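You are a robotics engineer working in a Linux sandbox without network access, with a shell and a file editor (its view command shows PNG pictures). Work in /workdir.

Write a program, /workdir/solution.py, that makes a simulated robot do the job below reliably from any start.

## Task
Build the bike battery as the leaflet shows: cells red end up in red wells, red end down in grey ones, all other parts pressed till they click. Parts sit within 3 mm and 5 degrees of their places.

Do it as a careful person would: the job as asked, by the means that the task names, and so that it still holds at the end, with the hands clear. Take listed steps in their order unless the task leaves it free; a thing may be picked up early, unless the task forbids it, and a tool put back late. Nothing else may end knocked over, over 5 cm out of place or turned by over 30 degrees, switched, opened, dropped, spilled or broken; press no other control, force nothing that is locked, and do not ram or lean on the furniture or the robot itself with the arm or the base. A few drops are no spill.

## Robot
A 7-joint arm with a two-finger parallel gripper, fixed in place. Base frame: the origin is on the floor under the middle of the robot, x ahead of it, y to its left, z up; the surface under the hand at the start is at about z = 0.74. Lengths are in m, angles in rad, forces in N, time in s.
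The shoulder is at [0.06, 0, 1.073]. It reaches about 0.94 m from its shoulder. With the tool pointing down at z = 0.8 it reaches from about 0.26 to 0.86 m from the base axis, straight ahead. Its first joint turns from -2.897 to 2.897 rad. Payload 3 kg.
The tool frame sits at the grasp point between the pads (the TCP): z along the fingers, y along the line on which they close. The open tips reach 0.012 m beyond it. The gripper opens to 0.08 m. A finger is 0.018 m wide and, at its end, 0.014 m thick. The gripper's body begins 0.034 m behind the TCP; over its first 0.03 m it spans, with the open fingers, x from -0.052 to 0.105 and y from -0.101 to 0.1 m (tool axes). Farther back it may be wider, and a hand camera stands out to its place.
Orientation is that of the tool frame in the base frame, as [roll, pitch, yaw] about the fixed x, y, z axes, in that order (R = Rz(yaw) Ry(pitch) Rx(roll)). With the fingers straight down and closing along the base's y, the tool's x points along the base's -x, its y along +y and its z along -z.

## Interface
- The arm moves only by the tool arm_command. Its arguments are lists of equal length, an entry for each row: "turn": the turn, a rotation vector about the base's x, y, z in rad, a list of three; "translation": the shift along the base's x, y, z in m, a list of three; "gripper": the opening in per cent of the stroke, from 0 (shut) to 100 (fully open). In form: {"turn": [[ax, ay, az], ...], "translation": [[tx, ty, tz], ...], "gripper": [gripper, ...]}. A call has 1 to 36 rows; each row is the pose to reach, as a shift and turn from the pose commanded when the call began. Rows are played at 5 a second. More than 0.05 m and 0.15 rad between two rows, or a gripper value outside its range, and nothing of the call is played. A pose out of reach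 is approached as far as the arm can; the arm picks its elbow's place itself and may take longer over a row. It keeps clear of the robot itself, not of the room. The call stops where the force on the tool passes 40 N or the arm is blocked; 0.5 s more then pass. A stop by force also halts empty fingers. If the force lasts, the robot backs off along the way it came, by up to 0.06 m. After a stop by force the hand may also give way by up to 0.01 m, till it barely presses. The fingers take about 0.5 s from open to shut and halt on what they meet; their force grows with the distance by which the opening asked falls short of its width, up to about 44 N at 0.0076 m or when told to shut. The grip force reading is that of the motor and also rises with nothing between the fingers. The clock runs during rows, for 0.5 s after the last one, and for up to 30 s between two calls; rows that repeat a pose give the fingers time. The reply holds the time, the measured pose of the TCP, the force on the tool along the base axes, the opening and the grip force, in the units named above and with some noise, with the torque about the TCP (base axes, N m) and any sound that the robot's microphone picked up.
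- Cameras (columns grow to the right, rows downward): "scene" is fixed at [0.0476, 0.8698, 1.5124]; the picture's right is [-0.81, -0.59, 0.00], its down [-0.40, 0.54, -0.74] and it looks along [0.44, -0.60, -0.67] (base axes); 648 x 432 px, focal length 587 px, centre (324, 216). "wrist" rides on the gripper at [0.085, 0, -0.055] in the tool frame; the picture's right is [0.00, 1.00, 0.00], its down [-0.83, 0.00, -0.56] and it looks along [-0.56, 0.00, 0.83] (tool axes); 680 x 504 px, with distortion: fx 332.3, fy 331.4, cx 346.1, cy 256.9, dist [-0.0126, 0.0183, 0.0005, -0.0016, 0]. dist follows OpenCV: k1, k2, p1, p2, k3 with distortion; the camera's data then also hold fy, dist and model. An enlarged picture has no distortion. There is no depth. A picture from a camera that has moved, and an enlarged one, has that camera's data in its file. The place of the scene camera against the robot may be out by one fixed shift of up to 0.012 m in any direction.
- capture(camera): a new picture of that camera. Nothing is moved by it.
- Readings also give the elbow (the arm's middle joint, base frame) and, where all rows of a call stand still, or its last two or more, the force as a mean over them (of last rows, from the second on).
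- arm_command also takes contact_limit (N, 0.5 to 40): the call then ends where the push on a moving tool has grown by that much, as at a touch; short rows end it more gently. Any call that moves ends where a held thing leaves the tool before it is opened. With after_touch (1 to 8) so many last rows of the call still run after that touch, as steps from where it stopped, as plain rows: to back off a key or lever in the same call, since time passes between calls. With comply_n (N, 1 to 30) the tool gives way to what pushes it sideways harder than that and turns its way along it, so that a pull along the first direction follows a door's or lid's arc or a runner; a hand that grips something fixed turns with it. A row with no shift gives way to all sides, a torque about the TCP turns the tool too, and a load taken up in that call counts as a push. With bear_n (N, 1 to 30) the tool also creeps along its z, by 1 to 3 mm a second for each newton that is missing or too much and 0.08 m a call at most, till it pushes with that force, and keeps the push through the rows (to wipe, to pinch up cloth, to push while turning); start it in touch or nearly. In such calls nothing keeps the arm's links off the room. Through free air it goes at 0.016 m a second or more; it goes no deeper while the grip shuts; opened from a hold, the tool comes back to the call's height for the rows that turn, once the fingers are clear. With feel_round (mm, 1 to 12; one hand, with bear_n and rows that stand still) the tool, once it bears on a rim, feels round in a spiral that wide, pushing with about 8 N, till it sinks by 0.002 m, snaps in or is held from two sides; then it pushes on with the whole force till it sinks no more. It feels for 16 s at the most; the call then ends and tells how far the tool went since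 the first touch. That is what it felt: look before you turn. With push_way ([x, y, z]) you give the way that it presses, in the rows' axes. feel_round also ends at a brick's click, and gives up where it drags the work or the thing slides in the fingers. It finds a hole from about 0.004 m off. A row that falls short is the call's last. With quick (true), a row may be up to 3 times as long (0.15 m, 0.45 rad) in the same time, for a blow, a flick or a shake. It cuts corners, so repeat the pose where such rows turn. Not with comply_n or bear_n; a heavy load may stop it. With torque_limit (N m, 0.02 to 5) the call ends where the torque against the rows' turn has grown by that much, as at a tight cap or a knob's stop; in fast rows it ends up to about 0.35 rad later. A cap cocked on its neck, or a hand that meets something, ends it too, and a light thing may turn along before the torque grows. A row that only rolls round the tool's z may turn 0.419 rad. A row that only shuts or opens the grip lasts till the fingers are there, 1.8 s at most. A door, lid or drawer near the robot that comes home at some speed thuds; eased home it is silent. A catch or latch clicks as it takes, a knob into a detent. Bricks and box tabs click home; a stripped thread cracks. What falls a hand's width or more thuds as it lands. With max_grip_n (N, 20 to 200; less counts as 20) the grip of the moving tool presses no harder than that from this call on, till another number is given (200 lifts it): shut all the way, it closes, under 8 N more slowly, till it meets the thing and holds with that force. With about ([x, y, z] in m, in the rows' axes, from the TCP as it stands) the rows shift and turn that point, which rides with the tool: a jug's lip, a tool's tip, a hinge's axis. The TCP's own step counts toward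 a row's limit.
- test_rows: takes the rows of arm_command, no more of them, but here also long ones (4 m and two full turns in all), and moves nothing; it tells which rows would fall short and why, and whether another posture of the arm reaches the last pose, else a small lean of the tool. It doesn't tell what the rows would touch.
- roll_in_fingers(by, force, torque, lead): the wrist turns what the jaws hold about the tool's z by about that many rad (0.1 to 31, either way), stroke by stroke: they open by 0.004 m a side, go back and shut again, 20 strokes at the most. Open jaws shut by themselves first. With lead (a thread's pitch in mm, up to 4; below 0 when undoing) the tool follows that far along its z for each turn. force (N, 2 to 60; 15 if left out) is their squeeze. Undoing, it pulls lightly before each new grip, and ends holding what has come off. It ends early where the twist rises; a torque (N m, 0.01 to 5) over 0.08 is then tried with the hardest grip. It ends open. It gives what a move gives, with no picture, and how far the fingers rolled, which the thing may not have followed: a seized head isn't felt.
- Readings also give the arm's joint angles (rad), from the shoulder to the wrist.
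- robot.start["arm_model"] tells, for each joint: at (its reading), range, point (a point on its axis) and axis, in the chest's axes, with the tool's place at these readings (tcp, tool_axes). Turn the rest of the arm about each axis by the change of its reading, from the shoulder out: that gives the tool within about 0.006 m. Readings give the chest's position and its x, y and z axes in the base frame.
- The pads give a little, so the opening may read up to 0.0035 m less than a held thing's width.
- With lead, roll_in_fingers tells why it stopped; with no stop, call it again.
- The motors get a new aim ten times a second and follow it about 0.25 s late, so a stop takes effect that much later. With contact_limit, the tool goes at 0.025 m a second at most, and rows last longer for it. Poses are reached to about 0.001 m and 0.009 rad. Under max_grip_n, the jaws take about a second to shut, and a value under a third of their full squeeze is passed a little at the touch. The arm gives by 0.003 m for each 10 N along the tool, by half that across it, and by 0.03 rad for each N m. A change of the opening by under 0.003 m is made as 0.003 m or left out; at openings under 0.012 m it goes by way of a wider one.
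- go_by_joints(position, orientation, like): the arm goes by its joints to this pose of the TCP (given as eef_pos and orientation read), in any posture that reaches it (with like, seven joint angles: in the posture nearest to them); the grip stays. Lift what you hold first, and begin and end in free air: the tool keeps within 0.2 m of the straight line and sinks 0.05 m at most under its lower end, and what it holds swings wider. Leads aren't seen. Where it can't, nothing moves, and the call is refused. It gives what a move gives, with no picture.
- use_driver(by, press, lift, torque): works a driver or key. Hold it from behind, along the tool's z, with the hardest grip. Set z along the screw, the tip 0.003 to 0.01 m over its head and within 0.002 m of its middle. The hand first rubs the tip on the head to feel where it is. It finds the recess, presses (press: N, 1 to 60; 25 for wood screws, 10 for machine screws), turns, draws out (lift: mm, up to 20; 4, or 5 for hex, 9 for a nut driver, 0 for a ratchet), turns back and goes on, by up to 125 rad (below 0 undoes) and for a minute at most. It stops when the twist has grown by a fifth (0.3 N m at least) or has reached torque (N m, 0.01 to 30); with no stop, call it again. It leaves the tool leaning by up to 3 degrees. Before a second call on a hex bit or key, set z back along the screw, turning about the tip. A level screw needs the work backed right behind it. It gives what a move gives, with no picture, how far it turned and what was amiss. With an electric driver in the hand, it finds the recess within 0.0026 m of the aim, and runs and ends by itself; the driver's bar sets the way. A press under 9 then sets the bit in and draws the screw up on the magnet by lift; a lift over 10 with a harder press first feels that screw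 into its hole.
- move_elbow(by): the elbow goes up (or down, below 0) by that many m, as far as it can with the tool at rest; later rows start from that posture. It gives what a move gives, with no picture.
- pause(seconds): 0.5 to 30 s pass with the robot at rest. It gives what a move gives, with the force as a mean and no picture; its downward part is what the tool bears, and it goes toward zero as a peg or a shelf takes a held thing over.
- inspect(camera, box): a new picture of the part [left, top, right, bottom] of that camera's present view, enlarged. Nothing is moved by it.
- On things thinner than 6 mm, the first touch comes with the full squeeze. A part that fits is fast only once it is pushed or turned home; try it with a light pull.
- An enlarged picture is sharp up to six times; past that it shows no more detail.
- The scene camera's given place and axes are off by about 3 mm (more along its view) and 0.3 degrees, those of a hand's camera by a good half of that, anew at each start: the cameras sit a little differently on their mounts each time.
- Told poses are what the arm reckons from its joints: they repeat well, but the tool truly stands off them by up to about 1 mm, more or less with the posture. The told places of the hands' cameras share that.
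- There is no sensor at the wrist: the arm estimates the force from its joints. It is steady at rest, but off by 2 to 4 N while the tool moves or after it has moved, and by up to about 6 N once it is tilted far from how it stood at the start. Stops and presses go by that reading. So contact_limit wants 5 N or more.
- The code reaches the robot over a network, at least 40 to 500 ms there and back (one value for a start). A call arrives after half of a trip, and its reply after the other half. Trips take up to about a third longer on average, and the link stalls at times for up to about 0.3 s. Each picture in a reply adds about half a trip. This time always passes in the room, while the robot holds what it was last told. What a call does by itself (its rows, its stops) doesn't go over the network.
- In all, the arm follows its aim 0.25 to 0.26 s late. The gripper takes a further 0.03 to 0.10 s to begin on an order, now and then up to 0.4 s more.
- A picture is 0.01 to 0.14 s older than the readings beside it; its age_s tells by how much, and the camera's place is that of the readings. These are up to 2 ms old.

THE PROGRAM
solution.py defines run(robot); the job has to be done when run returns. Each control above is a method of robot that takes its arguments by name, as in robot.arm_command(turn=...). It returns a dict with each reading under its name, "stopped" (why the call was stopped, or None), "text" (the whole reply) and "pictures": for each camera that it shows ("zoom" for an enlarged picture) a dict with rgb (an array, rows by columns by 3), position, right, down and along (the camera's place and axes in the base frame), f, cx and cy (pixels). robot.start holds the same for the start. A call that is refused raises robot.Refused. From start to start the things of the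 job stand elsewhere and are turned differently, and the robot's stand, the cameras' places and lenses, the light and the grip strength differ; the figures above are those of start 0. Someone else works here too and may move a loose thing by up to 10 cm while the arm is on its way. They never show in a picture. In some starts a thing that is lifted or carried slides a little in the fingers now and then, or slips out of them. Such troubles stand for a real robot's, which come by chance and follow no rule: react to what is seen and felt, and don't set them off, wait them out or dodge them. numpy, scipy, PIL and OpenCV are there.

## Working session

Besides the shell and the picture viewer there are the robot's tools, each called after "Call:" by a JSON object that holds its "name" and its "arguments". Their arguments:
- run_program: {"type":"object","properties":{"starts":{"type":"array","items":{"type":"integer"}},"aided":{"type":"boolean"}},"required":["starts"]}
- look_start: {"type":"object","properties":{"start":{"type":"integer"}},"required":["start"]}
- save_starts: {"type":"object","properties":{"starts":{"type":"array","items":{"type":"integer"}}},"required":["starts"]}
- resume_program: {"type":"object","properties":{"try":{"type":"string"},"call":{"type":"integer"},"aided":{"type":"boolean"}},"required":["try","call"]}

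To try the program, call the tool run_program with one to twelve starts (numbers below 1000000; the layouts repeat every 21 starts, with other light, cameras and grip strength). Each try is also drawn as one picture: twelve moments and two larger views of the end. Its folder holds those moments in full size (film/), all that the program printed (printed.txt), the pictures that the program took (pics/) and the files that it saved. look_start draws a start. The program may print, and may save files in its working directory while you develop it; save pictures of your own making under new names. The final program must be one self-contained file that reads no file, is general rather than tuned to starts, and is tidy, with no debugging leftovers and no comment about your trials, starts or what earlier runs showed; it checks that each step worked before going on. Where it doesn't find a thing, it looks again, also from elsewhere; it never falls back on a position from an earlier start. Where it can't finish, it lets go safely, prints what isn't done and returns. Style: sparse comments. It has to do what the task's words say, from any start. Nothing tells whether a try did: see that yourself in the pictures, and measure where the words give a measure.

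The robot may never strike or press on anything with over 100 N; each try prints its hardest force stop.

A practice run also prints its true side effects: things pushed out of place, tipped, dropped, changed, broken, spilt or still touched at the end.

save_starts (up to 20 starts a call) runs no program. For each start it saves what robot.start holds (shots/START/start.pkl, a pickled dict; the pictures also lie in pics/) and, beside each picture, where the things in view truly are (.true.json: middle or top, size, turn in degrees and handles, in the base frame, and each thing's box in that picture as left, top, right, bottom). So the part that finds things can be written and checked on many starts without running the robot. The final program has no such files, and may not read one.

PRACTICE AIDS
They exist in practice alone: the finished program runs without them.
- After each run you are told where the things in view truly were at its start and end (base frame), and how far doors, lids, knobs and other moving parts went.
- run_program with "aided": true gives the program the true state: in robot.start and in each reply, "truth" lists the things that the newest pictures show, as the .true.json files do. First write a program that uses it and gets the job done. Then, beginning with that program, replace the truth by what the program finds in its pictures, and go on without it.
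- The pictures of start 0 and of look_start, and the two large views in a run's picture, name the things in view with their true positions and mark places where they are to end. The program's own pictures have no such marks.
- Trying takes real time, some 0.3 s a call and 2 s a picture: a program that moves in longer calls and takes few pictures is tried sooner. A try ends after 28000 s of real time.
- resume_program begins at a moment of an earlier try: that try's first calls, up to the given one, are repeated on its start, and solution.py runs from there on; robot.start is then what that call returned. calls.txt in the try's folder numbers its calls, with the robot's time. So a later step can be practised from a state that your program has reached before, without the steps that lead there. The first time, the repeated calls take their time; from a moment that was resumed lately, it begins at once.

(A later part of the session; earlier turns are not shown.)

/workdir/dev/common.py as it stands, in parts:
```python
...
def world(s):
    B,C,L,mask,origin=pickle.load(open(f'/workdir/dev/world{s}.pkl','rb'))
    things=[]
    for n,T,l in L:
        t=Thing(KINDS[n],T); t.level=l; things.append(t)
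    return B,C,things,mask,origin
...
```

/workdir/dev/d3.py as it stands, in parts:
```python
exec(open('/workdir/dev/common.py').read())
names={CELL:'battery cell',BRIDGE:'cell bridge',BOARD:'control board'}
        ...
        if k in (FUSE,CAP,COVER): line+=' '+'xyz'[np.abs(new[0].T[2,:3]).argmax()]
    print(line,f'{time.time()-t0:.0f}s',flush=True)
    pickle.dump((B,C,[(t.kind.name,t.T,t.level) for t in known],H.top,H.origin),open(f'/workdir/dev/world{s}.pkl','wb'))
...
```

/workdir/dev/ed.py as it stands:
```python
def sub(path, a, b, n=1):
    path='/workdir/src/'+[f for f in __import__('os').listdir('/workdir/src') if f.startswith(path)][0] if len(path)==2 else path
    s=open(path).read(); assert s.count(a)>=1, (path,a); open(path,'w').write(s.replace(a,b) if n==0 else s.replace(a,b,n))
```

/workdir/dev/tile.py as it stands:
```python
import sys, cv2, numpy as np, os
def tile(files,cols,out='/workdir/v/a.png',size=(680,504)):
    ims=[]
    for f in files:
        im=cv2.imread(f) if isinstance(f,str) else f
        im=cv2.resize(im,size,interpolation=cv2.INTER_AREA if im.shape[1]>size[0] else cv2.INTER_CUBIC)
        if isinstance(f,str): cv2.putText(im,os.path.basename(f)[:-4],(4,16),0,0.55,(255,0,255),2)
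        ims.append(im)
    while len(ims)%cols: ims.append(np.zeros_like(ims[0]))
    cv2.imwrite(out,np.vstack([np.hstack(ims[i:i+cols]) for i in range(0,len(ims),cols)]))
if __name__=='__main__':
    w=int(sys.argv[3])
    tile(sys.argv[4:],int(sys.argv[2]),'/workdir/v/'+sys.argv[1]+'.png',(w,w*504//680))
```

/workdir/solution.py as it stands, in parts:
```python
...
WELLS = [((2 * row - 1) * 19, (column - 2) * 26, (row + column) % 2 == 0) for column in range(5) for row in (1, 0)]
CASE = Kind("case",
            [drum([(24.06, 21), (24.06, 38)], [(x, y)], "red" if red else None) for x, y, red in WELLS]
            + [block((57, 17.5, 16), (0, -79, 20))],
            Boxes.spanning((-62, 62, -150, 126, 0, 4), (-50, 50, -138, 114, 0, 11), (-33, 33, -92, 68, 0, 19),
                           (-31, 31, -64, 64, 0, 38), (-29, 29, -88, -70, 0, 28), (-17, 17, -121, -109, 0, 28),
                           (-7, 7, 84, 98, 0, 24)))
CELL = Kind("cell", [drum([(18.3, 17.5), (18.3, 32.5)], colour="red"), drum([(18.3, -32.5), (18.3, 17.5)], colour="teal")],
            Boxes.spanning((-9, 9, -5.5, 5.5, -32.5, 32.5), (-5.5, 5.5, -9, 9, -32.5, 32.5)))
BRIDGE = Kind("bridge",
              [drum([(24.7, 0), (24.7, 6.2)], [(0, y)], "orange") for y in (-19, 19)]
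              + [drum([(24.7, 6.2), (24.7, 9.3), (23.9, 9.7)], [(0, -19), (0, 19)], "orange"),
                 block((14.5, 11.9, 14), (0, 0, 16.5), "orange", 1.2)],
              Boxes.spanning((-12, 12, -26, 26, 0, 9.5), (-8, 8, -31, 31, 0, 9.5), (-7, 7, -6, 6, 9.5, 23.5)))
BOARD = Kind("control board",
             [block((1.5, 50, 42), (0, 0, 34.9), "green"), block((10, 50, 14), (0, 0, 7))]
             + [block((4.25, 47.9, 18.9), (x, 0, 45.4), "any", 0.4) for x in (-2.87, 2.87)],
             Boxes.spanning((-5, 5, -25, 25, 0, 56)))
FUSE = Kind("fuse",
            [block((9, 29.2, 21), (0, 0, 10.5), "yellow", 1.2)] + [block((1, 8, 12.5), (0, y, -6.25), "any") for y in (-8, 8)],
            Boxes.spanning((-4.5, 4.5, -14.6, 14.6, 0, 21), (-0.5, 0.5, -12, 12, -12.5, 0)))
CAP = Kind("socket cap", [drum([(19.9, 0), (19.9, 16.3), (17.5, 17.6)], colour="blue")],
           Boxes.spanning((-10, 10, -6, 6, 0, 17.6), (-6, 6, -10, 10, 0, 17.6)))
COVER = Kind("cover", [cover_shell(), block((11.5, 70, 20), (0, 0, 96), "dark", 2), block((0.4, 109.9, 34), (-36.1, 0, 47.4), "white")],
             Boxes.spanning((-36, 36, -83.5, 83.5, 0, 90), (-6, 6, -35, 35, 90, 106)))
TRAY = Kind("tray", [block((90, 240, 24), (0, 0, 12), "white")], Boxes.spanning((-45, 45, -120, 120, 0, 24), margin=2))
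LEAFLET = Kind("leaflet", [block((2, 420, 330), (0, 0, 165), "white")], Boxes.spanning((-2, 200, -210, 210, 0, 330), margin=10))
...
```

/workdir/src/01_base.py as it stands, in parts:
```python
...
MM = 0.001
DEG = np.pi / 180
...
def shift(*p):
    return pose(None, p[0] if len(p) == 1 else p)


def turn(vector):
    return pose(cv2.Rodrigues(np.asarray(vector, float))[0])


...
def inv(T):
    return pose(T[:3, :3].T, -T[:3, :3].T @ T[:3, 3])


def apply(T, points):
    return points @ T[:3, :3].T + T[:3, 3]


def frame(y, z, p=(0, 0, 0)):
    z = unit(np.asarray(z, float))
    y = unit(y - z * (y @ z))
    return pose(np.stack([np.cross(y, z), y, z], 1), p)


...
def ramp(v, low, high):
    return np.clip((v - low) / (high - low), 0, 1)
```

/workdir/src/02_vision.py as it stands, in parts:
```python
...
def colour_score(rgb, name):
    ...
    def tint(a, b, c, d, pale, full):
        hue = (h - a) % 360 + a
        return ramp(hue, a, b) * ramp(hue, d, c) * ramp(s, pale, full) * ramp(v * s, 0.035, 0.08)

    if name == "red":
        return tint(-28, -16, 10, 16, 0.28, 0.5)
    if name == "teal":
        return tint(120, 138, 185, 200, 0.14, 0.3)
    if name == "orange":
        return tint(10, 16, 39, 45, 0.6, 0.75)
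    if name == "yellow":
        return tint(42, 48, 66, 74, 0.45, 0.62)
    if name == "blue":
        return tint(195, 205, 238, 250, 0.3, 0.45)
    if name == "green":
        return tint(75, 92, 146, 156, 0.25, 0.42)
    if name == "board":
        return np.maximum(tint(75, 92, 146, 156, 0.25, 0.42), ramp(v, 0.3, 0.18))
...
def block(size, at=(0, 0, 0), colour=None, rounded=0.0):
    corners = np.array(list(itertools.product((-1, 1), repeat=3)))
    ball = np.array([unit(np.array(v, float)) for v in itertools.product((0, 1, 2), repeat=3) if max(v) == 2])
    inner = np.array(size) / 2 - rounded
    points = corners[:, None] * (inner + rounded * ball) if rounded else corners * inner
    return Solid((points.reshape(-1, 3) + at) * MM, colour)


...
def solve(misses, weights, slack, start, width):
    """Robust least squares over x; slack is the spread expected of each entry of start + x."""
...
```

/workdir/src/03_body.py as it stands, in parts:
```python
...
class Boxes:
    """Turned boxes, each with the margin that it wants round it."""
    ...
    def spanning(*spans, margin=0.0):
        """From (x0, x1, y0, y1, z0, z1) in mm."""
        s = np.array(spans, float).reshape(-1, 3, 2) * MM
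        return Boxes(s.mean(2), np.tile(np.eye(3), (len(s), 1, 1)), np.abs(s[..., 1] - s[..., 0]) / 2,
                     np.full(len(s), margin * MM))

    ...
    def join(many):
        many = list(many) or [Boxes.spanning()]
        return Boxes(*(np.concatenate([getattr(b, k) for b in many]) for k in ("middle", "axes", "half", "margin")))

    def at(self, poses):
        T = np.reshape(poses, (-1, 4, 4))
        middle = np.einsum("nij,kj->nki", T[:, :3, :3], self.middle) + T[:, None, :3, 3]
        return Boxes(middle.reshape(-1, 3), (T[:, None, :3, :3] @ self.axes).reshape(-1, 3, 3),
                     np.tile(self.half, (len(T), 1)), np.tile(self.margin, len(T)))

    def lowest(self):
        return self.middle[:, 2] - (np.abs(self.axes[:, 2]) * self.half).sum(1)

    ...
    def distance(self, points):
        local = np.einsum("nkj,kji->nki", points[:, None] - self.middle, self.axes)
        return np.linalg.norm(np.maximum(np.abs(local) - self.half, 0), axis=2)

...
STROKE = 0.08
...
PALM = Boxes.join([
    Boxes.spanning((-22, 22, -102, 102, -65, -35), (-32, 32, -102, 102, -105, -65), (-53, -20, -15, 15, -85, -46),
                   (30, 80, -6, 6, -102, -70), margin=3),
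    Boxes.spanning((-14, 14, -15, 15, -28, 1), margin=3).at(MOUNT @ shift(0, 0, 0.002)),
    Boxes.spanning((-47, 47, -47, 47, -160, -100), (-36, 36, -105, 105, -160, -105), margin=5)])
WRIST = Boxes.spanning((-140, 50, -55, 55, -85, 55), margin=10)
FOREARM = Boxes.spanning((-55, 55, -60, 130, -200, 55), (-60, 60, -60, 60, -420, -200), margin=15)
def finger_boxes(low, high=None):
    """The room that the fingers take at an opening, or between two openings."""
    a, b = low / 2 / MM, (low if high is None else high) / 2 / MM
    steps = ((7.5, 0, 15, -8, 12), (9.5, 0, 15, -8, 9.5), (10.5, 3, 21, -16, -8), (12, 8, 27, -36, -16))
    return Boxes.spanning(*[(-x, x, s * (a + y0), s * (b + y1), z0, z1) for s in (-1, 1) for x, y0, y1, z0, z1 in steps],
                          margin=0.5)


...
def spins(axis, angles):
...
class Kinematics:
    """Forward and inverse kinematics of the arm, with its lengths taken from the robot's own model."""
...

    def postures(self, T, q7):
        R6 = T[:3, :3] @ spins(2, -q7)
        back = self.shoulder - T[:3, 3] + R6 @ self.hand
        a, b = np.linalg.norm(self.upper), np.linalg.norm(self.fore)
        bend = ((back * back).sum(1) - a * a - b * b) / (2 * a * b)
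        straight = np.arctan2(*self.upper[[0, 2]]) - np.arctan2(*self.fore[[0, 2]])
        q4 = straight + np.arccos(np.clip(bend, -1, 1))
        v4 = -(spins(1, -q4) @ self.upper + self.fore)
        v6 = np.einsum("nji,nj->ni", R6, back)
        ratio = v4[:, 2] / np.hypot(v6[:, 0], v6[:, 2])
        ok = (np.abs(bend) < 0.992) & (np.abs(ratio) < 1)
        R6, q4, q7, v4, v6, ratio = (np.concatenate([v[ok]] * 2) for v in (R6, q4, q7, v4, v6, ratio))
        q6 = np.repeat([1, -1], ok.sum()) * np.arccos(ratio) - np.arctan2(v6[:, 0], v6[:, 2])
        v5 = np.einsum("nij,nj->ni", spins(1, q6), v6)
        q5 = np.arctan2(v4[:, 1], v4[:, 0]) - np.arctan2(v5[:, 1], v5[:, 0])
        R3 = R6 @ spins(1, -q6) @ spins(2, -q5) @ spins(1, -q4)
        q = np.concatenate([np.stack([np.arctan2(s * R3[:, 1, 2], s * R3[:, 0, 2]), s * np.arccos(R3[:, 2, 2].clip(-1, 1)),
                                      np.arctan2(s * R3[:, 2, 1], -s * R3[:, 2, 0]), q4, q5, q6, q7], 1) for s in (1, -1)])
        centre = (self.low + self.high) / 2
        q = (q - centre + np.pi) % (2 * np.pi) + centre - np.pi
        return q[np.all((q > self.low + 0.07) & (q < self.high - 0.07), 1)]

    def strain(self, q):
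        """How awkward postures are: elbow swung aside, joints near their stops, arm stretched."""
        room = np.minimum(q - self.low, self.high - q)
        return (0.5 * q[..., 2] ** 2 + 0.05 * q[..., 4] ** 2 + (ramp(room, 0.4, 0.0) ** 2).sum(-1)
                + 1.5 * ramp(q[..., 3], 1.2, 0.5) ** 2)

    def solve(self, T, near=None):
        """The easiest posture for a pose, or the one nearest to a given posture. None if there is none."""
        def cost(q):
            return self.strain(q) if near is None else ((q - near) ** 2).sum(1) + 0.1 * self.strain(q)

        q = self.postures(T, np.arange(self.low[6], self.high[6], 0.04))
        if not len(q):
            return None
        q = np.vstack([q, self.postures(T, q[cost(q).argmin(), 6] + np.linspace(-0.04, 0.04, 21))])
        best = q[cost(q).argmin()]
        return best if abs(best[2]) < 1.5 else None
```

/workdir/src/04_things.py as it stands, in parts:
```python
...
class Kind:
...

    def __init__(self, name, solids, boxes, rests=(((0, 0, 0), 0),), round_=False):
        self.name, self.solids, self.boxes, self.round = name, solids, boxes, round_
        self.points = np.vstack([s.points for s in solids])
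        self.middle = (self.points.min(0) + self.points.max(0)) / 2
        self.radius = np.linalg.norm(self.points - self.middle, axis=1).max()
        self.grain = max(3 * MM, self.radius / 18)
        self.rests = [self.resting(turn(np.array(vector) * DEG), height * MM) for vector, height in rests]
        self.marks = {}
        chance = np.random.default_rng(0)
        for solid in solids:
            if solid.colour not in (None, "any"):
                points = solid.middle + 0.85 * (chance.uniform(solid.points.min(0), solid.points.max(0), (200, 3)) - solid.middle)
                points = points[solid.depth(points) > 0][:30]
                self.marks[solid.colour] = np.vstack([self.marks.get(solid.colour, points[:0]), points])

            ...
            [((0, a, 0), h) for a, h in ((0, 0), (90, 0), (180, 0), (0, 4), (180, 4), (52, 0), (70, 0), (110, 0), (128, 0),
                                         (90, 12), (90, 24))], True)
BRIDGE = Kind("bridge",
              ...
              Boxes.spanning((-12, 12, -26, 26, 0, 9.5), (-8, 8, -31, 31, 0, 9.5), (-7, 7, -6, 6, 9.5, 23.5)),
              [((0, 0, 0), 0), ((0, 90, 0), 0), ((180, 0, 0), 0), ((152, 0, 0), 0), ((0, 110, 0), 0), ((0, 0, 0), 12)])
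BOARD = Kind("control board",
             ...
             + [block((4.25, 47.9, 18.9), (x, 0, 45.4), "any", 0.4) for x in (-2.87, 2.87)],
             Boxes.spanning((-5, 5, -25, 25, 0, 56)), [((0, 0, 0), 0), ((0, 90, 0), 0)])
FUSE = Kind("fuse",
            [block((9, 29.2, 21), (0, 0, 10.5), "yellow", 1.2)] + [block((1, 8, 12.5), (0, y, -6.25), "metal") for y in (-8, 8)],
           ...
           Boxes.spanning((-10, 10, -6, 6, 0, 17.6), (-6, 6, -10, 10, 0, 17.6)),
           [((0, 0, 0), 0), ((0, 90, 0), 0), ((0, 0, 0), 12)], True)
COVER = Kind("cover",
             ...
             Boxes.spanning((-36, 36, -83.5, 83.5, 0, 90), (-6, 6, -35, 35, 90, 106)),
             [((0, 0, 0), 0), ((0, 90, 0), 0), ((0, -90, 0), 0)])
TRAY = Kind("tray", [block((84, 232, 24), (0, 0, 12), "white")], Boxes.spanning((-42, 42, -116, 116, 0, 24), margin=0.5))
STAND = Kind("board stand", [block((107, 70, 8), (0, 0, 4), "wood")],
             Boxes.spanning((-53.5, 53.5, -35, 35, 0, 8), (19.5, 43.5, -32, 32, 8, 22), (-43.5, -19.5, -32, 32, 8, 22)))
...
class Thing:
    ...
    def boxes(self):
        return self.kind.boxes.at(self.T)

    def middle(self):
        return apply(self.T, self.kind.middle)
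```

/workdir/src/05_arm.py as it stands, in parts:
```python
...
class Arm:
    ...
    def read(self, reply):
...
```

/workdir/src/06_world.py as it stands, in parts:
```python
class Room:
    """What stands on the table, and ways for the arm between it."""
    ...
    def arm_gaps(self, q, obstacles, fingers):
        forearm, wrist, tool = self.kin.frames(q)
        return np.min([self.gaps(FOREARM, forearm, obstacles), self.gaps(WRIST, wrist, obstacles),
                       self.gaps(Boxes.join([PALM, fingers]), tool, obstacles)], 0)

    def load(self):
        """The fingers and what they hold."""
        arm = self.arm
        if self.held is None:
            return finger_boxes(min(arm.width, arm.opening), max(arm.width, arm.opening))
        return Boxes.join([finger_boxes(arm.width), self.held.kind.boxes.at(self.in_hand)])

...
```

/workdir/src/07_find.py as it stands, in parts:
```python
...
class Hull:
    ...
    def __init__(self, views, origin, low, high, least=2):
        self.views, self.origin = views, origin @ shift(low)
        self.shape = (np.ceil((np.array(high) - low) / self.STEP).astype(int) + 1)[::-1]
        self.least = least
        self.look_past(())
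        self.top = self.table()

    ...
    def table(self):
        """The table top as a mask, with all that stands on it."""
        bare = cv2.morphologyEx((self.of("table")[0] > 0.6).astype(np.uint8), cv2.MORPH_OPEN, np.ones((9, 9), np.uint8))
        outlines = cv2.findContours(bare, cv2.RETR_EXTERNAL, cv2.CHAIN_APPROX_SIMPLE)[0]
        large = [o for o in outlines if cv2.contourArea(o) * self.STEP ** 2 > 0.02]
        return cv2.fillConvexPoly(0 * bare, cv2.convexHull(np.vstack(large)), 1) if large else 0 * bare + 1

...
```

View /workdir/v/a.png

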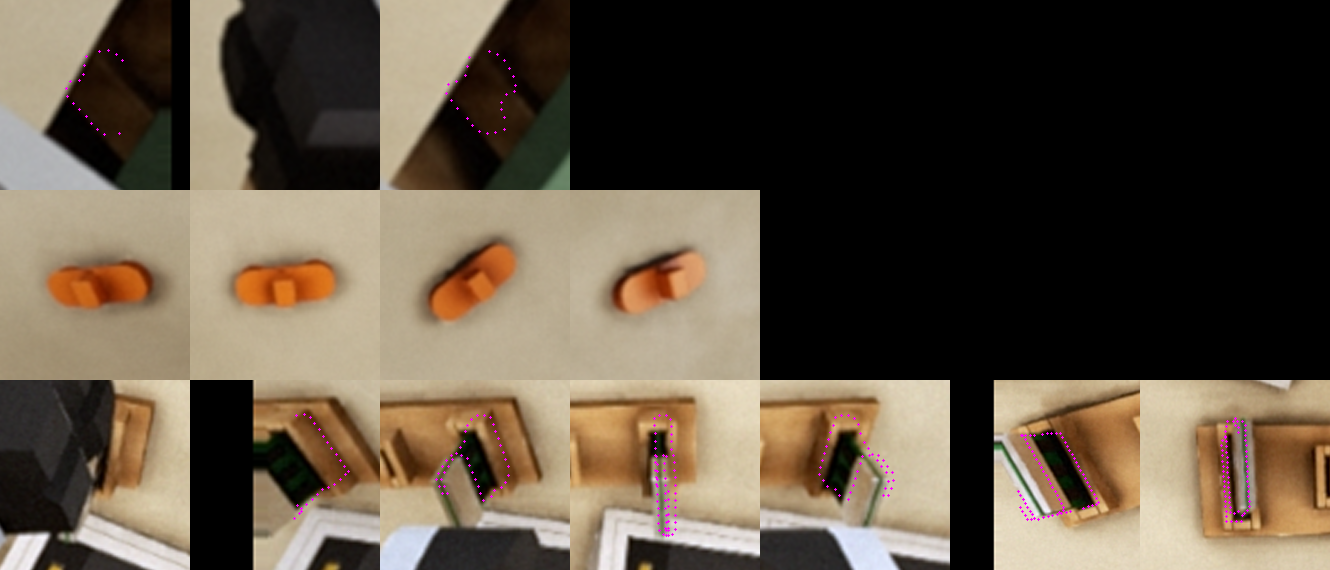

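```bash
cd /workdir && python - <<'EOF'
exec(open('/workdir/dev/ed.py').read())
sub('02','return tint(10, 16, 39, 45, 0.6, 0.75)','return tint(10, 16, 39, 45, 0.6, 0.75) * ramp(v, 0.2, 0.35)')
sub('07','''        self.top = self.table()''','''        self.top = cv2.erode(self.table(), np.ones((7, 7), np.uint8))''')
sub('04','''[block((107, 70, 8), (0, 0, 4), "wood")],''','''[block((107, 70, 8), (0, 0, 4), "wood")],''')
# batch IK
sub('03','''    def postures(self, T, q7):
        R6 = T[:3, :3] @ spins(2, -q7)
        back = self.shoulder - T[:3, 3] + R6 @ self.hand
''','''    def postures(self, T, q7):
        """The postures for these angles of the last joint, each with the number of its angle."""
        R6 = T[..., :3, :3] @ spins(2, -q7)
        back = self.shoulder - T[..., :3, 3] + R6 @ self.hand
''')
sub('03','''        return q[np.all((q > self.low + 0.07) & (q < self.high - 0.07), 1)]
''','''        fits = np.all((q > self.low + 0.07) & (q < self.high - 0.07), 1) & (np.abs(q[:, 2]) < 1.5)
        return q[fits], np.tile(np.flatnonzero(ok), 4)[fits]
''')
sub('03','''        q = self.postures(T, np.arange(self.low[6], self.high[6], 0.04))
        if not len(q):
            return None
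        q = np.vstack([q, self.postures(T, q[cost(q).argmin(), 6] + np.linspace(-0.04, 0.04, 21))])
        best = q[cost(q).argmin()]
        return best if abs(best[2]) < 1.5 else None
''','''        q = self.postures(T, np.arange(self.low[6], self.high[6], 0.04))[0]
        if not len(q):
            return None
        q = np.vstack([q, self.postures(T, q[cost(q).argmin(), 6] + np.linspace(-0.04, 0.04, 21))[0]])
        return q[cost(q).argmin()]

    def solve_all(self, poses):
        """Roughly the easiest posture for each pose; nan where there is none."""
        angles = np.arange(self.low[6], self.high[6], 0.08)
        best = np.full((len(poses), 7), np.nan)
        for first in range(0, len(poses), 500):
            some = poses[first:first + 500]
            q, number = self.postures(np.repeat(some, len(angles), 0), np.tile(angles, len(some)))
            order = np.argsort(self.strain(q))
            found, place = np.unique(number[order] // len(angles), return_index=True)
            best[first + found] = q[order[place]]
        return best
''')
EOF
cat > src/08_plan.py <<'EOF'
# ---------------------------------------------------------------- planning grips

class Grip:
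    """The tool's pose in a thing's axes. `fits` tells whether the thing can be put in its place with it."""

    def __init__(self, T, width, cost=0.0, fits=True):
        self.T, self.width, self.cost, self.fits = T, width, cost, fits


def grips_at(point, back, close, lean, width, cost, fits=True, aside=0.0):
    """Both ways round of a grip whose hand leans from `back` about the closing line; the point is in mm."""
    side = np.cross(close, back) * np.sign(lean)
    z = -(back * np.cos(lean * DEG) + side * abs(np.sin(lean * DEG)))
    return [Grip(frame(s * close, z, (point + aside * side) * MM), width * MM, cost, fits) for s in (1, -1)]


def tip_reach(lean):
    """How far, in mm, the fingertips reach beyond the TCP in a direction that far from their own."""
    s, c = abs(np.sin(lean * DEG)), abs(np.cos(lean * DEG))
    return max(7.5 * s + 12 * c, 9.5 * (s + c))


def rough_grips(point, closings):
    """Grips from all round, good for laying a thing down elsewhere."""
    return [g for close, width in closings for angle in np.arange(0, 360, 22.5) * DEG for away in (1, 6, 10.5)
            for back in [apply(turn(close * angle), np.roll(close, 1))]
            for g in grips_at(point + away * back, back, close, 0, width, 2 + away / 20, False)]


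def make_grips():
    leans = np.arange(-90, 91, 15)
    slight = leans[np.abs(leans) <= 45]
    cell = [g for end in (Z, -Z) for lean in leans[leans >= 0] for depth, aside in ((7, 0), (14, 0), (12, 6.5), (22, 6.5), (32, 6.5))
            if lean >= 45 or not aside
            for g in grips_at(end * (32.5 - depth), end, Y, lean, 18, lean / 60 + aside / 20 + abs(depth - 12) / 50, True, aside)]
    cell += [g for lean in (-30, -15, 0, 15, 30) for g in grips_at(X * 6.5, X, Z, lean, 65, 2, False)]
    bridge = [g for lean in slight for close, width, cost in ((Y, 12, 0), (X, 14.5, 0.6))
              for g in grips_at(Z * (10.8 + tip_reach(lean)), Z, close, lean, width, cost + abs(lean) / 30, True,
                                5 * abs(np.sin(lean * DEG)))]
    bridge += rough_grips(Z * 5, ((X, 24.7), (Y, 62.7))) + rough_grips(Z * 11.7, ((Z, 23.4),))
    board = [g for lean in slight for height in (48, 54) for g in grips_at(Z * height, Z, Y, lean, 50, abs(lean) / 30 + height / 30)]
    board += [g for lean in (45, 60, 75) for s in (1, -1) for g in grips_at(Z * 45, Z, Y, s * lean, 50, 4, True, 10.4)]
    board += [g for lean in slight for g in grips_at(Z * 48, Z, X, lean, 10, 3 + abs(lean) / 30)]
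    fuse = [g for lean in leans for height in (11, 15) for aside in (0, 10.8) if abs(lean) >= 45 or not aside
            for g in grips_at(Z * height, Z, Y, lean, 29.2, abs(lean) / 90 + aside / 20, True, aside)]
    fuse += rough_grips(Z * 10.5, ((X, 9), (Y, 29.2)))
    cap = [g for lean in np.r_[0:30:7.5, 30:61:15] for extra in (1.5, 4)
           for g in grips_at(Z * (extra + tip_reach(lean)), Z, Y, lean, 19.9, lean / 40 + extra / 10, True, 4 * np.sin(lean * DEG))]
    cap += rough_grips(Z * 8.8, ((Y, 19.9), (Z, 17.6)))
    cover = [g for lean in (-15, 0, 15) for g in grips_at(Z * (91.3 + tip_reach(lean)), Z, X, lean, 11.5, abs(lean) / 15)]
    cover += [g for lean in leans[np.abs(leans) < 80] for g in grips_at(Z * (91.3 + tip_reach(lean)), Z, Y, lean, 70, 1, False)]
    cover += [g for end in (-1, 1) for lean in (-45, -30, -15, 15, 30, 45) for aside in (-8, 0, 8)
              for g in grips_at(np.array([0, end * 82, 8]), -Z, Y, lean, 3, 2, False, aside)]
    found = {CELL: cell, BRIDGE: bridge, BOARD: board, FUSE: fuse, CAP: cap, COVER: cover}
    body = {COVER: Boxes.spanning((-36, -33, -83, 83, 0, 90), (33, 36, -83, 83, 0, 90), (-36, 36, -83, 83, 87, 90))}
    return {kind: [g for g in grips if PALM.at(g.T).gaps(kind.boxes).min() > 0
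                   and (kind not in body or finger_boxes(g.width, g.width + 0.016).at(g.T).gaps(body[kind]).min() > 0)]
            for kind, grips in found.items()}


GRIPS = make_grips()
BACK = 0.045
SIDES = ((0.008, 0.0), (0.005, 0.1), (0.003, 0.4), (0.0017, 1.0))


def twins(kind, T):
    """The poses in which a thing looks the same as in T."""
    if kind.round:
        if abs(T[2, 2]) < 0.97:
            T = frame(np.cross(Z, T[:3, 2]), T[:3, 2], T[:3, 3])
        return np.array([T @ turn(Z * a * DEG) for a in range(0, 360, 15)])
    return np.array([T] if kind is COVER else [T, T @ turn(Z * np.pi)])


class Hold:
    """A grip on a thing at a pose, with the arm's posture and the opening that there is room for."""

    def __init__(self, cost, grip=None, T=None, q=None, opening=None):
        self.cost, self.grip, self.T, self.q, self.opening = cost, grip, T, q, opening

    @property
    def tool(self):
        return self.T @ self.grip.T


class Planner:
    def __init__(self, room):
        self.room, self.kin = room, room.kin

    def holds(self, poses, grips, but=(), lift=0.05):
        """For each grip the best hold on a thing that is at one of the poses."""
        room, best = self.room, [Hold(np.inf)] * len(grips)
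        obstacles = room.obstacles(but)
        obstacles = obstacles.some(obstacles.distance(poses[:, :3, 3]).min(0) < 0.45)
        tools = (poses[:, None] @ np.array([g.T for g in grips])).reshape(-1, 4, 4)
        width = np.tile([g.width for g in grips], len(poses))
        cost = np.where(tools[:, 2, 2] < 0.05, 0.6 * (1 + tools[:, 2, 2]), np.inf)
        opening = np.zeros(len(tools))
        cost[np.isfinite(cost)] += tightness(room.gaps(PALM, tools[np.isfinite(cost)], obstacles), 0.012)
        for w in np.unique(width):
            left = np.flatnonzero(np.isfinite(cost) & (width == w))
            left = left[finger_boxes(w).at(tools[left]).lowest().reshape(len(left), 8).min(1) > room.table + 0.7 * MM]
            extra = np.full(len(tools), np.inf)
            for side, price in SIDES:
                wide = min(w + 2 * side, STROKE)
                left = left[extra[left] > price]
                gaps = [room.gaps(finger_boxes(w, wide), tools[left] @ shift(0, 0, -k), obstacles, False) for k in (0, 0.02)]
                offer = price + tightness(np.min(gaps, 0), 0.003)
                better = offer < extra[left]
                extra[left[better]], opening[left[better]] = offer[better], wide
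            cost[width == w] += extra[width == w]
        left = np.flatnonzero(np.isfinite(cost))
        q = np.full((len(tools), 7), np.nan)
        q[left] = self.kin.solve_all(tools[left])
        left = left[np.isfinite(q[left, 0])]
        cost[left] += self.kin.strain(q[left]) + tightness(room.arm_gaps(q[left], obstacles, None), 0.02)
        left = left[np.isfinite(cost[left])]
        for moved in (tools[left] @ shift(0, 0, -BACK), shift(0, 0, lift / 2) @ tools[left], shift(0, 0, lift) @ tools[left]):
            cost[left] += np.where(room.gaps(PALM, moved, obstacles) > 0, 0, np.inf)
        for k in sorted(left, key=lambda k: cost[k]):
            number = k % len(grips)
            if np.isfinite(cost[k]) and best[number].grip is None:
                beside = [self.kin.solve(T, q[k]) for T in (tools[k] @ shift(0, 0, -BACK), shift(0, 0, lift) @ tools[k])]
                if all(b is not None and np.abs(b - q[k]).max() < 0.7 for b in beside):
                    best[number] = Hold(cost[k], grips[number], poses[k // len(grips)], q[k], opening[k])
        return best

    def spots(self, thing, count):
        """Free places on the table, in easy reach."""
        room = self.room
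        points = room.surface
        free = np.minimum(room.obstacles([thing]).distance(points).min(1), room.edge + 0.02) - thing.kind.radius
        reach = np.linalg.norm((points - self.kin.shoulder)[:, :2], axis=1)
        merit = np.minimum(free, 0.11) - 0.3 * np.abs(reach - 0.55) - 0.03 * np.linalg.norm(points - thing.middle(), axis=1)
        merit[free < 0.02] = -np.inf
        found = []
        while len(found) < count and np.isfinite(merit.max()):
            found.append(points[merit.argmax()])
            merit[np.linalg.norm(points - found[-1], axis=1) < 0.15] = -np.inf
        return found

    def rests(self, thing, grips, count=2):
        """The holds at each of the ways in which the thing can be laid down on a free place."""
        kind, found = thing.kind, []
        for spot in self.spots(thing, count):
            for rest in kind.stable:
                yaws = [0] if kind.round and abs(rest[2, 2]) > 0.99 else range(0, 360, 30)
                found += [self.holds(twins(kind, shift(spot) @ turn(Z * yaw * DEG) @ rest), grips, [thing]) for yaw in yaws]
        return found

    def move(self, thing, goals, lift, but=()):
        """The next move on the way to one of the goals: a cost, a hold where the thing is and a hold where it goes."""
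        grips = GRIPS[thing.kind]
        price = np.array([g.cost for g in grips])
        here = self.holds(twins(thing.kind, thing.T), grips, [thing, *but])
        if not np.isfinite(costs(here).min()):
            return np.inf, None, None
        there = self.holds(goals, grips, [thing], lift)
        home = costs(there) + np.where([g.fits for g in grips], price, np.inf)
        k = (costs(here) + home).argmin()
        best = (costs(here)[k] + home[k], here[k], there[k], True)
        if best[0] < 6:
            return best
        rests = self.rests(thing, grips)
        if rests:
            between_ = np.array([costs(r) for r in rests])
            left = (between_ + home).min(1)
            for _ in range(2):
                left = np.minimum(left, (between_ + price + (between_ + left[:, None]).min(0)).min(1) + HOP)
            total = costs(here) + price + between_ + left[:, None] + HOP
            r, k = np.unravel_index(total.argmin(), total.shape)
            if total[r, k] < best[0]:
                best = (total[r, k], here[k], rests[r][k], False)
        return best


HOP = 3


def costs(holds):
    return np.array([h.cost for h in holds])


def tightness(gaps, ample):
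    return np.where(gaps > 0, ramp(gaps, ample, 0) ** 2, np.inf)


EOF
python - <<'EOF'
exec(open('/workdir/dev/ed.py').read())
sub('03','''    def at(self, poses):''','''    def some(self, which):
        return Boxes(self.middle[which], self.axes[which], self.half[which], self.margin[which])

    def at(self, poses):''')
sub('06','''        return np.min([self.gaps(FOREARM, forearm, obstacles), self.gaps(WRIST, wrist, obstacles),
                       self.gaps(Boxes.join([PALM, fingers]), tool, obstacles)], 0)
''','''        gaps = np.minimum(self.gaps(FOREARM, forearm, obstacles), self.gaps(WRIST, wrist, obstacles))
        return gaps if fingers is None else np.minimum(gaps, self.gaps(Boxes.join([PALM, fingers]), tool, obstacles))
''')
sub('04','''    def __init__(self, name, solids, boxes, rests=(((0, 0, 0), 0),), round_=False):''','''    def __init__(self, name, solids, boxes, rests=(((0, 0, 0), 0),), round_=False, stable=1):''')
sub('04','''        self.marks = {}
''','''        self.stable = self.rests[:stable]
        self.marks = {}
''')
sub('04','''(90, 12), (90, 24))], True)''','''(90, 12), (90, 24))], True, 3)''')
sub('04','''((0, 110, 0), 0), ((0, 0, 0), 12)])''','''((0, 110, 0), 0), ((0, 0, 0), 12)], stable=2)''')
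sub('04','''[((0, 0, 0), 0), ((0, 90, 0), 0)])
FUSE''','''[((0, 0, 0), 0), ((0, 90, 0), 0)], stable=2)
FUSE''')
sub('04','''((0, 0, 0), 12)], True)''','''((180, 0, 0), 0), ((0, 0, 0), 12)], True, 2)''')
sub('04','''((0, -90, 0), 0)])''','''((0, -90, 0), 0)], stable=2)''')
EOF
cat > dev/p1.py <<'EOF'
exec(open('/workdir/dev/common.py').read())
class FakeArm:
    def __init__(s,st): s.kin=Kinematics(st); s.width=s.opening=0.08
def mkroom(s):
    B,C,things,mask,origin=world(s)
    room=Room(FakeArm(pickle.load(open(f'/workdir/shots/{s}/start.pkl','rb'))))
    room.table=B[2,3]; room.things=things
    d=cv2.distanceTransform(np.pad(mask,1),cv2.DIST_L2,5)[1:-1,1:-1][::7,::7]*0.003
    ij=np.argwhere(d>0); room.edge=d[d>0]; room.surface=apply(origin,np.c_[ij[:,::-1]*0.021,0*ij[:,0]])
    room.walls=[Boxes.spanning((530,700,-900,900,-100,1200),margin=10).at(B)]
    return B,room
def desc(h):
    z=h.tool[:3,2]; return f't{np.degrees(np.arccos(-z[2])):.0f}o{(h.opening-h.grip.width)/2/MM:.0f}'
if __name__=='__main__':
  print({k.name:len(g) for k,g in GRIPS.items()})
  for s in map(int,sys.argv[1:]):
    B,room=mkroom(s); P=Planner(room); t0=time.time(); line=f'{s}:'
    steps=[(CELL,shift(x*MM,y*MM,0.0445)@turn(X*np.pi*(not red)),0.07) for want in (True,False) for x,y,red in WELLS if red==want]
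    steps+=[(BRIDGE,shift(0,y*MM,0.0705)@turn(Z*np.pi/2),0.03) for y in (-52,-26,0,26,52)]
    steps+=[(BOARD,shift(0,-0.079,0.012)@turn(Z*np.pi/2),0.04),(FUSE,shift(0,-0.115,0.028)@turn(Z*np.pi/2),0.03),(CAP,shift(0,0.091,0.012),0.03),(COVER,shift(0,-0.012,0.012),0.09)]
    for kind,G,lift in steps:
        G=B@G
        ts=[t for t in room.things if t.kind is kind and not t.placed]
        if not ts: line+=' NONE'; continue
        ts.sort(key=lambda t:(-round(t.T[2,2]*G[2,2]) if kind is CELL else 0,np.linalg.norm(t.middle()-P.kin.shoulder)))
        t=ts[0]; line+=' '+kind.name[-3:]
        for hop in range(4):
            m=P.move(t,twins(kind,G),lift)
            if not np.isfinite(m[0]): line+='!FAIL'; break
            if kind in(CELL,BRIDGE) and m[0]<2.5: line+=f'{m[0]:.1f}'
            else: line+=f'({m[0]:.1f} w{m[1].grip.width/MM:.0f} {desc(m[1])}>{desc(m[2])})'
            t.T=m[2].T
            if m[3]: break
        t.T=G; t.placed=True
    print(line.replace(' ell',' ').replace(' dge',' b'),f'{time.time()-t0:.0f}s',flush=True)
EOF
export OMP_NUM_THREADS=1 OPENBLAS_NUM_THREADS=1; python dev/d3.py 6 | cut -c100-; python dev/p1.py 0 1
```

```text
r 1/1 0.78 x | tray 1/1 0.31 | stand 1/1 0.57 | cell 10/10 0.43 e1.6 | ridge 5/5 0.73 e1.9 | fuse 1/1 0.85 x | t cap 1/1 0.97 z | board 1/1 0.36 e1.6 16s
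{'cell': 114, 'bridge': 316, 'control board': 54, 'fuse': 276, 'socket cap': 220, 'cover': 84}
0: 0.0 0.0 0.0 0.0 0.9 1.2 1.2 1.2 1.2 1.2 b0.0 b0.6 b0.2 b0.0 b0.0 ard(2.2 w50 t0o8>t0o8) use(2.5 w29 t45o8>t45o8) cap(1.0 w20 t23o8>t23o8) ver!FAIL 13s
1: 0.0 0.0 0.0 0.1 0.7 1.2 1.2 1.2 1.2 1.2 b0.1 b0.0 b0.0 b(4.7 w14 t15o8>t15o8)0.0 b1.0 ard(2.2 w50 t0o8>t0o8) use(2.5 w29 t30o8>t60o8) cap(1.1 w20 t23o8>t23o8) ver(10.0 w3 t45o8>t45o8)(4.4 w70 t45o5>t45o5)(0.0 w12 t0o8>t0o8) 19s
```

```bash
cd /workdir && export OMP_NUM_THREADS=1 OPENBLAS_NUM_THREADS=1; (python dev/p1.py 2 3 4 5 6 7 8 9 10 > /tmp/a.txt 2>&1 &  python dev/p1.py 11 12 13 14 15 16 17 18 19 > /tmp/b.txt 2>&1; wait); cat /tmp/a.txt /tmp/b.txt | grep -v "^{" | sed 's/ 0\.[0-9]//g; s/ 1\.[0-9]//g; s/ b[01]\.[0-9]//g; s/o8//g'
cat > dev/p2.py <<'EOF'
__name__='x'
exec(open('/workdir/dev/p1.py').read())
B,room=mkroom(0); P=Planner(room)
t=[t for t in room.things if t.kind is COVER][0]
room.things=[x for x in room.things if x.kind in (CASE,COVER)+FURNITURE]
print(inv(B)@t.T)
g=GRIPS[COVER]
for h in P.holds(twins(COVER,t.T),g,[t]):
    if h.grip: print(round(h.cost,2),h.grip.width,desc(h),end=' | ')
print([apply(inv(B),p) for p in P.spots(t,2)])
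print(costs(P.holds(twins(COVER,B@shift(0,-0.012,0.012)),g,[t],0.09)))
EOF
python dev/p2.py
```

```text
2: ard(2.2 w50 t0>t0) use(3.3 w29 t15>t75) cap(1.3 w20 t23>t23) ver(5.8 w70 t15o5>t75o5)(0.0 w12 t0>t0) 14s
3: !FAIL ard(2.2 w50 t0>t0) use(2.5 w29 t30>t60) cap(1.2 w20 t23>t23) ver(0.0 w12 t0>t0) 12s
4: !FAIL ard(2.2 w50 t0>t0) use!FAIL cap(1.0 w20 t23>t23) ver(4.5 w70 t30o5>t60o5)(0.0 w12 t0>t0) 15s
5: b!FAIL ard(2.2 w50 t0>t0) use(2.5 w29 t45>t45) cap(1.3 w20 t23>t23) ver!FAIL 13s
6: ard(2.2 w50 t0>t0) use!FAIL cap(1.1 w20 t23>t23) ver!FAIL 16s
7: ard(2.2 w50 t0>t0) use!FAIL cap!FAIL ver(4.9 w70 t15o5>t75o5)(0.0 w12 t0>t0) 20s
8: (2.6 w18 t15>t75) ard(2.2 w50 t0>t0) use(3.7 w29 t15>t75) cap!FAIL ver(5.0 w70 t15o5>t75o5)(0.0 w12 t0>t0) 25s
9: ard(2.2 w50 t0>t0) use(3.9 w29 t15>t75) cap!FAIL ver(4.6 w70 t15o5>t75o5)(0.0 w12 t0>t0) 24s
10: ard(2.4 w50 t15>t15) use(3.2 w29 t30>t60) cap(1.0 w20 t23>t23) ver(4.4 w70 t30o5>t60o5)(0.0 w12 t0>t0) 16s
11: !FAIL 2.0 b(4.2 w14 t15>t15)0.0 ard(2.2 w50 t0>t0) use(2.8 w29 t30>t60) cap(1.1 w20 t23>t23) ver!FAIL 16s
12: ard(2.2 w50 t0>t0) use(2.6 w29 t30>t60) cap(1.1 w20 t23>t23) ver(10.4 w3 t45>t45)(4.4 w70 t45o5>t45o5)(0.0 w12 t0>t0) 15s
13: ard(2.2 w50 t0>t0) use(3.0 w29 t45>t45) cap(1.1 w20 t23>t23) ver(4.5 w70 t15o5>t75o5)(0.0 w12 t0>t0) 15s
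14: b(4.2 w14 t15>t15)0.0 ard(2.2 w50 t0>t0) use!FAIL cap(1.4 w20 t23>t23) ver!FAIL 17s
15: ard(2.2 w50 t0>t0) use(2.5 w29 t45>t45) cap(1.0 w20 t23>t23) ver!FAIL 13s
16: ard(2.2 w50 t0>t0) use!FAIL cap(1.1 w20 t23>t23) ver!FAIL 12s
17: 2.1 !FAIL b2.1 ard(2.2 w50 t0>t0) use(2.4 w29 t45>t45) cap(1.3 w20 t23>t23) ver(4.4 w70 t30o5>t60o5)(0.0 w12 t0>t0) 15s
18: b!FAIL ard(2.2 w50 t0>t0) use(4.4 w29 t15>t75) cap(1.1 w20 t23>t23) ver(9.9 w3 t45>t45)(4.4 w70 t45o5>t45o5)(0.0 w12 t0>t0) 17s
19: ard(2.4 w50 t15>t15) use(3.1 w29 t15>t75) cap(1.1 w20 t23>t23) ver!FAIL 15s
[[-0.   -0.57 -0.82  0.24]
 [ 0.   -0.82  0.57  0.29]
 [-1.    0.    0.    0.04]
 [ 0.    0.    0.    1.  ]]
[array([-0.02, -0.49,  0.  ]), array([ 0.13, -0.53,  0.  ])]
[0.58 0.03 0.14 0.   0.04 0.04 0.87 0.88  inf 0.69  inf 0.47  inf  inf 0.03 0.03 0.   0.   0.02 0.03 0.08 0.08 0.18 0.18 0.3  0.3   inf  inf  inf  inf  inf  inf  inf  inf  inf  inf  inf  inf  inf
  inf  inf  inf  inf  inf  inf  inf  inf  inf  inf  inf  inf  inf  inf  inf  inf  inf  inf  inf  inf  inf  inf  inf  inf  inf  inf  inf  inf  inf  inf  inf  inf  inf  inf  inf  inf  inf  inf  inf
  inf  inf  inf  inf  inf  inf]
```

```bash
cd /workdir && cat > dev/p2.py <<'EOF'
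__name__='x'
exec(open('/workdir/dev/p1.py').read())
def why(room,t,grips=None):
    g=grips or GRIPS[t.kind]; poses=twins(t.kind,t.T); ob=room.obstacles([t]); kin=room.kin
    tools=(poses[:,None]@np.array([x.T for x in g])).reshape(-1,4,4); w=np.tile([x.width for x in g],len(poses))
    ok=tools[:,2,2]<0.05; n=[ok.sum()]
    ok&=room.gaps(PALM,tools,ob)>0; n.append(ok.sum())
    low=np.array([finger_boxes(a).at(T).lowest().min() for a,T in zip(w,tools)]); ok&=low>room.table+0.7*MM; n.append(ok.sum())
    ok&=np.array([o and room.gaps(finger_boxes(a,a+0.0034),T,ob,False)[0]>0 for o,a,T in zip(ok,w,tools)]); n.append(ok.sum())
    q=kin.solve_all(tools); ok&=np.isfinite(q[:,0]); n.append(ok.sum())
    ok[ok]&=room.arm_gaps(q[ok],ob,None)>0; n.append(ok.sum())
    print(t.kind.name,apply(inv(B),t.middle()),'r',np.linalg.norm((t.middle()-kin.shoulder)[:2]).round(3),'down,palm,table,finger,ik,arm',n, 'holds',np.isfinite(costs(Planner(room).holds(poses,g,[t]))).sum())
    return tools[ok],q[ok]
if len(sys.argv)==1:
  for s,k in ((0,COVER),(5,COVER),(6,COVER),(15,COVER),(4,FUSE),(7,FUSE),(7,CAP),(9,CAP)):
    B,room=mkroom(s)
    t=[t for t in room.things if t.kind is k][0]
    room.things=[x for x in room.things if x.kind in (CASE,COVER)+FURNITURE]
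    why(room,t)
EOF
export OMP_NUM_THREADS=1 OPENBLAS_NUM_THREADS=1; python dev/p2.py
```

```text
cover [0.19 0.32 0.04] r 0.847 down,palm,table,finger,ik,arm [np.int64(46), np.int64(11), np.int64(11), np.int64(11), np.int64(0), np.int64(0)] holds 0
cover [0.21 0.19 0.04] r 0.747 down,palm,table,finger,ik,arm [np.int64(46), np.int64(9), np.int64(9), np.int64(9), np.int64(0), np.int64(0)] holds 0
cover [0.19 0.2  0.04] r 0.738 down,palm,table,finger,ik,arm [np.int64(46), np.int64(4), np.int64(4), np.int64(4), np.int64(2), np.int64(2)] holds 2
cover [0.25 0.23 0.04] r 0.885 down,palm,table,finger,ik,arm [np.int64(46), np.int64(6), np.int64(6), np.int64(6), np.int64(0), np.int64(0)] holds 0
fuse [ 0.17 -0.14  0.  ] r 0.604 down,palm,table,finger,ik,arm [np.int64(388), np.int64(8), np.int64(0), np.int64(0), np.int64(0), np.int64(0)] holds 0
fuse [ 0.04 -0.52  0.  ] r 0.661 down,palm,table,finger,ik,arm [np.int64(388), np.int64(92), np.int64(32), np.int64(32), np.int64(32), np.int64(32)] holds 32
socket cap [ 0.15 -0.13  0.01] r 0.68 down,palm,table,finger,ik,arm [np.int64(4272), np.int64(1080), np.int64(752), np.int64(752), np.int64(724), np.int64(707)] holds 32
socket cap [ 0.15 -0.4   0.01] r 0.72 down,palm,table,finger,ik,arm [np.int64(4272), np.int64(1104), np.int64(768), np.int64(768), np.int64(674), np.int64(674)] holds 32
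```

```bash
cd /workdir && cat > dev/map.py <<'EOF'
__name__='x'
exec(open('/workdir/dev/p1.py').read())
COL={CELL:(120,160,0),BRIDGE:(0,128,255),BOARD:(0,120,0),FUSE:(0,200,230),CAP:(255,0,0),COVER:(60,60,60),TRAY:(170,170,170),STAND:(60,120,170),LEAFLET:(200,100,200),CASE:(0,0,160)}
def topmap(B,room,k=330):
    im=np.full((int(0.8*k),int(1.36*k),3),245,np.uint8); Bi=inv(B)
    def px(p):
        p=apply(Bi,p); return np.c_[(0.68-p[:,1])*k,(0.55-p[:,0])*k].astype(np.int32)
    c=np.array(list(itertools.product((-1,1),repeat=3)))
    for t in room.things:
        b=t.boxes()
        for m,A,h in zip(b.middle,b.axes,b.half):
            cv2.polylines(im,[cv2.convexHull(px(m+(c*h)@A.T))],True,COL[t.kind],1,cv2.LINE_AA)
    cv2.circle(im,tuple(px(room.kin.shoulder[None])[0]),int(0.8*k),(200,200,200),1,cv2.LINE_AA)
    return im
if __name__=='x' and sys.argv[0].endswith('map.py'):
    ims=[]
    for s in map(int,sys.argv[1:]):
        im=topmap(*mkroom(s)); cv2.putText(im,str(s),(5,20),0,0.6,(0,0,0),1); ims.append(cv2.copyMakeBorder(im,1,1,1,1,0))
    while len(ims)%3: ims.append(ims[0]*0)
    cv2.imwrite('/workdir/v/a.png',np.vstack([np.hstack(ims[i:i+3]) for i in range(0,len(ims),3)]))
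EOF
export OMP_NUM_THREADS=1 OPENBLAS_NUM_THREADS=1; python dev/map.py 0 3 4 5 6 7 9 11 14 15 16 17 18 19 8
```

```text
(no output)
```

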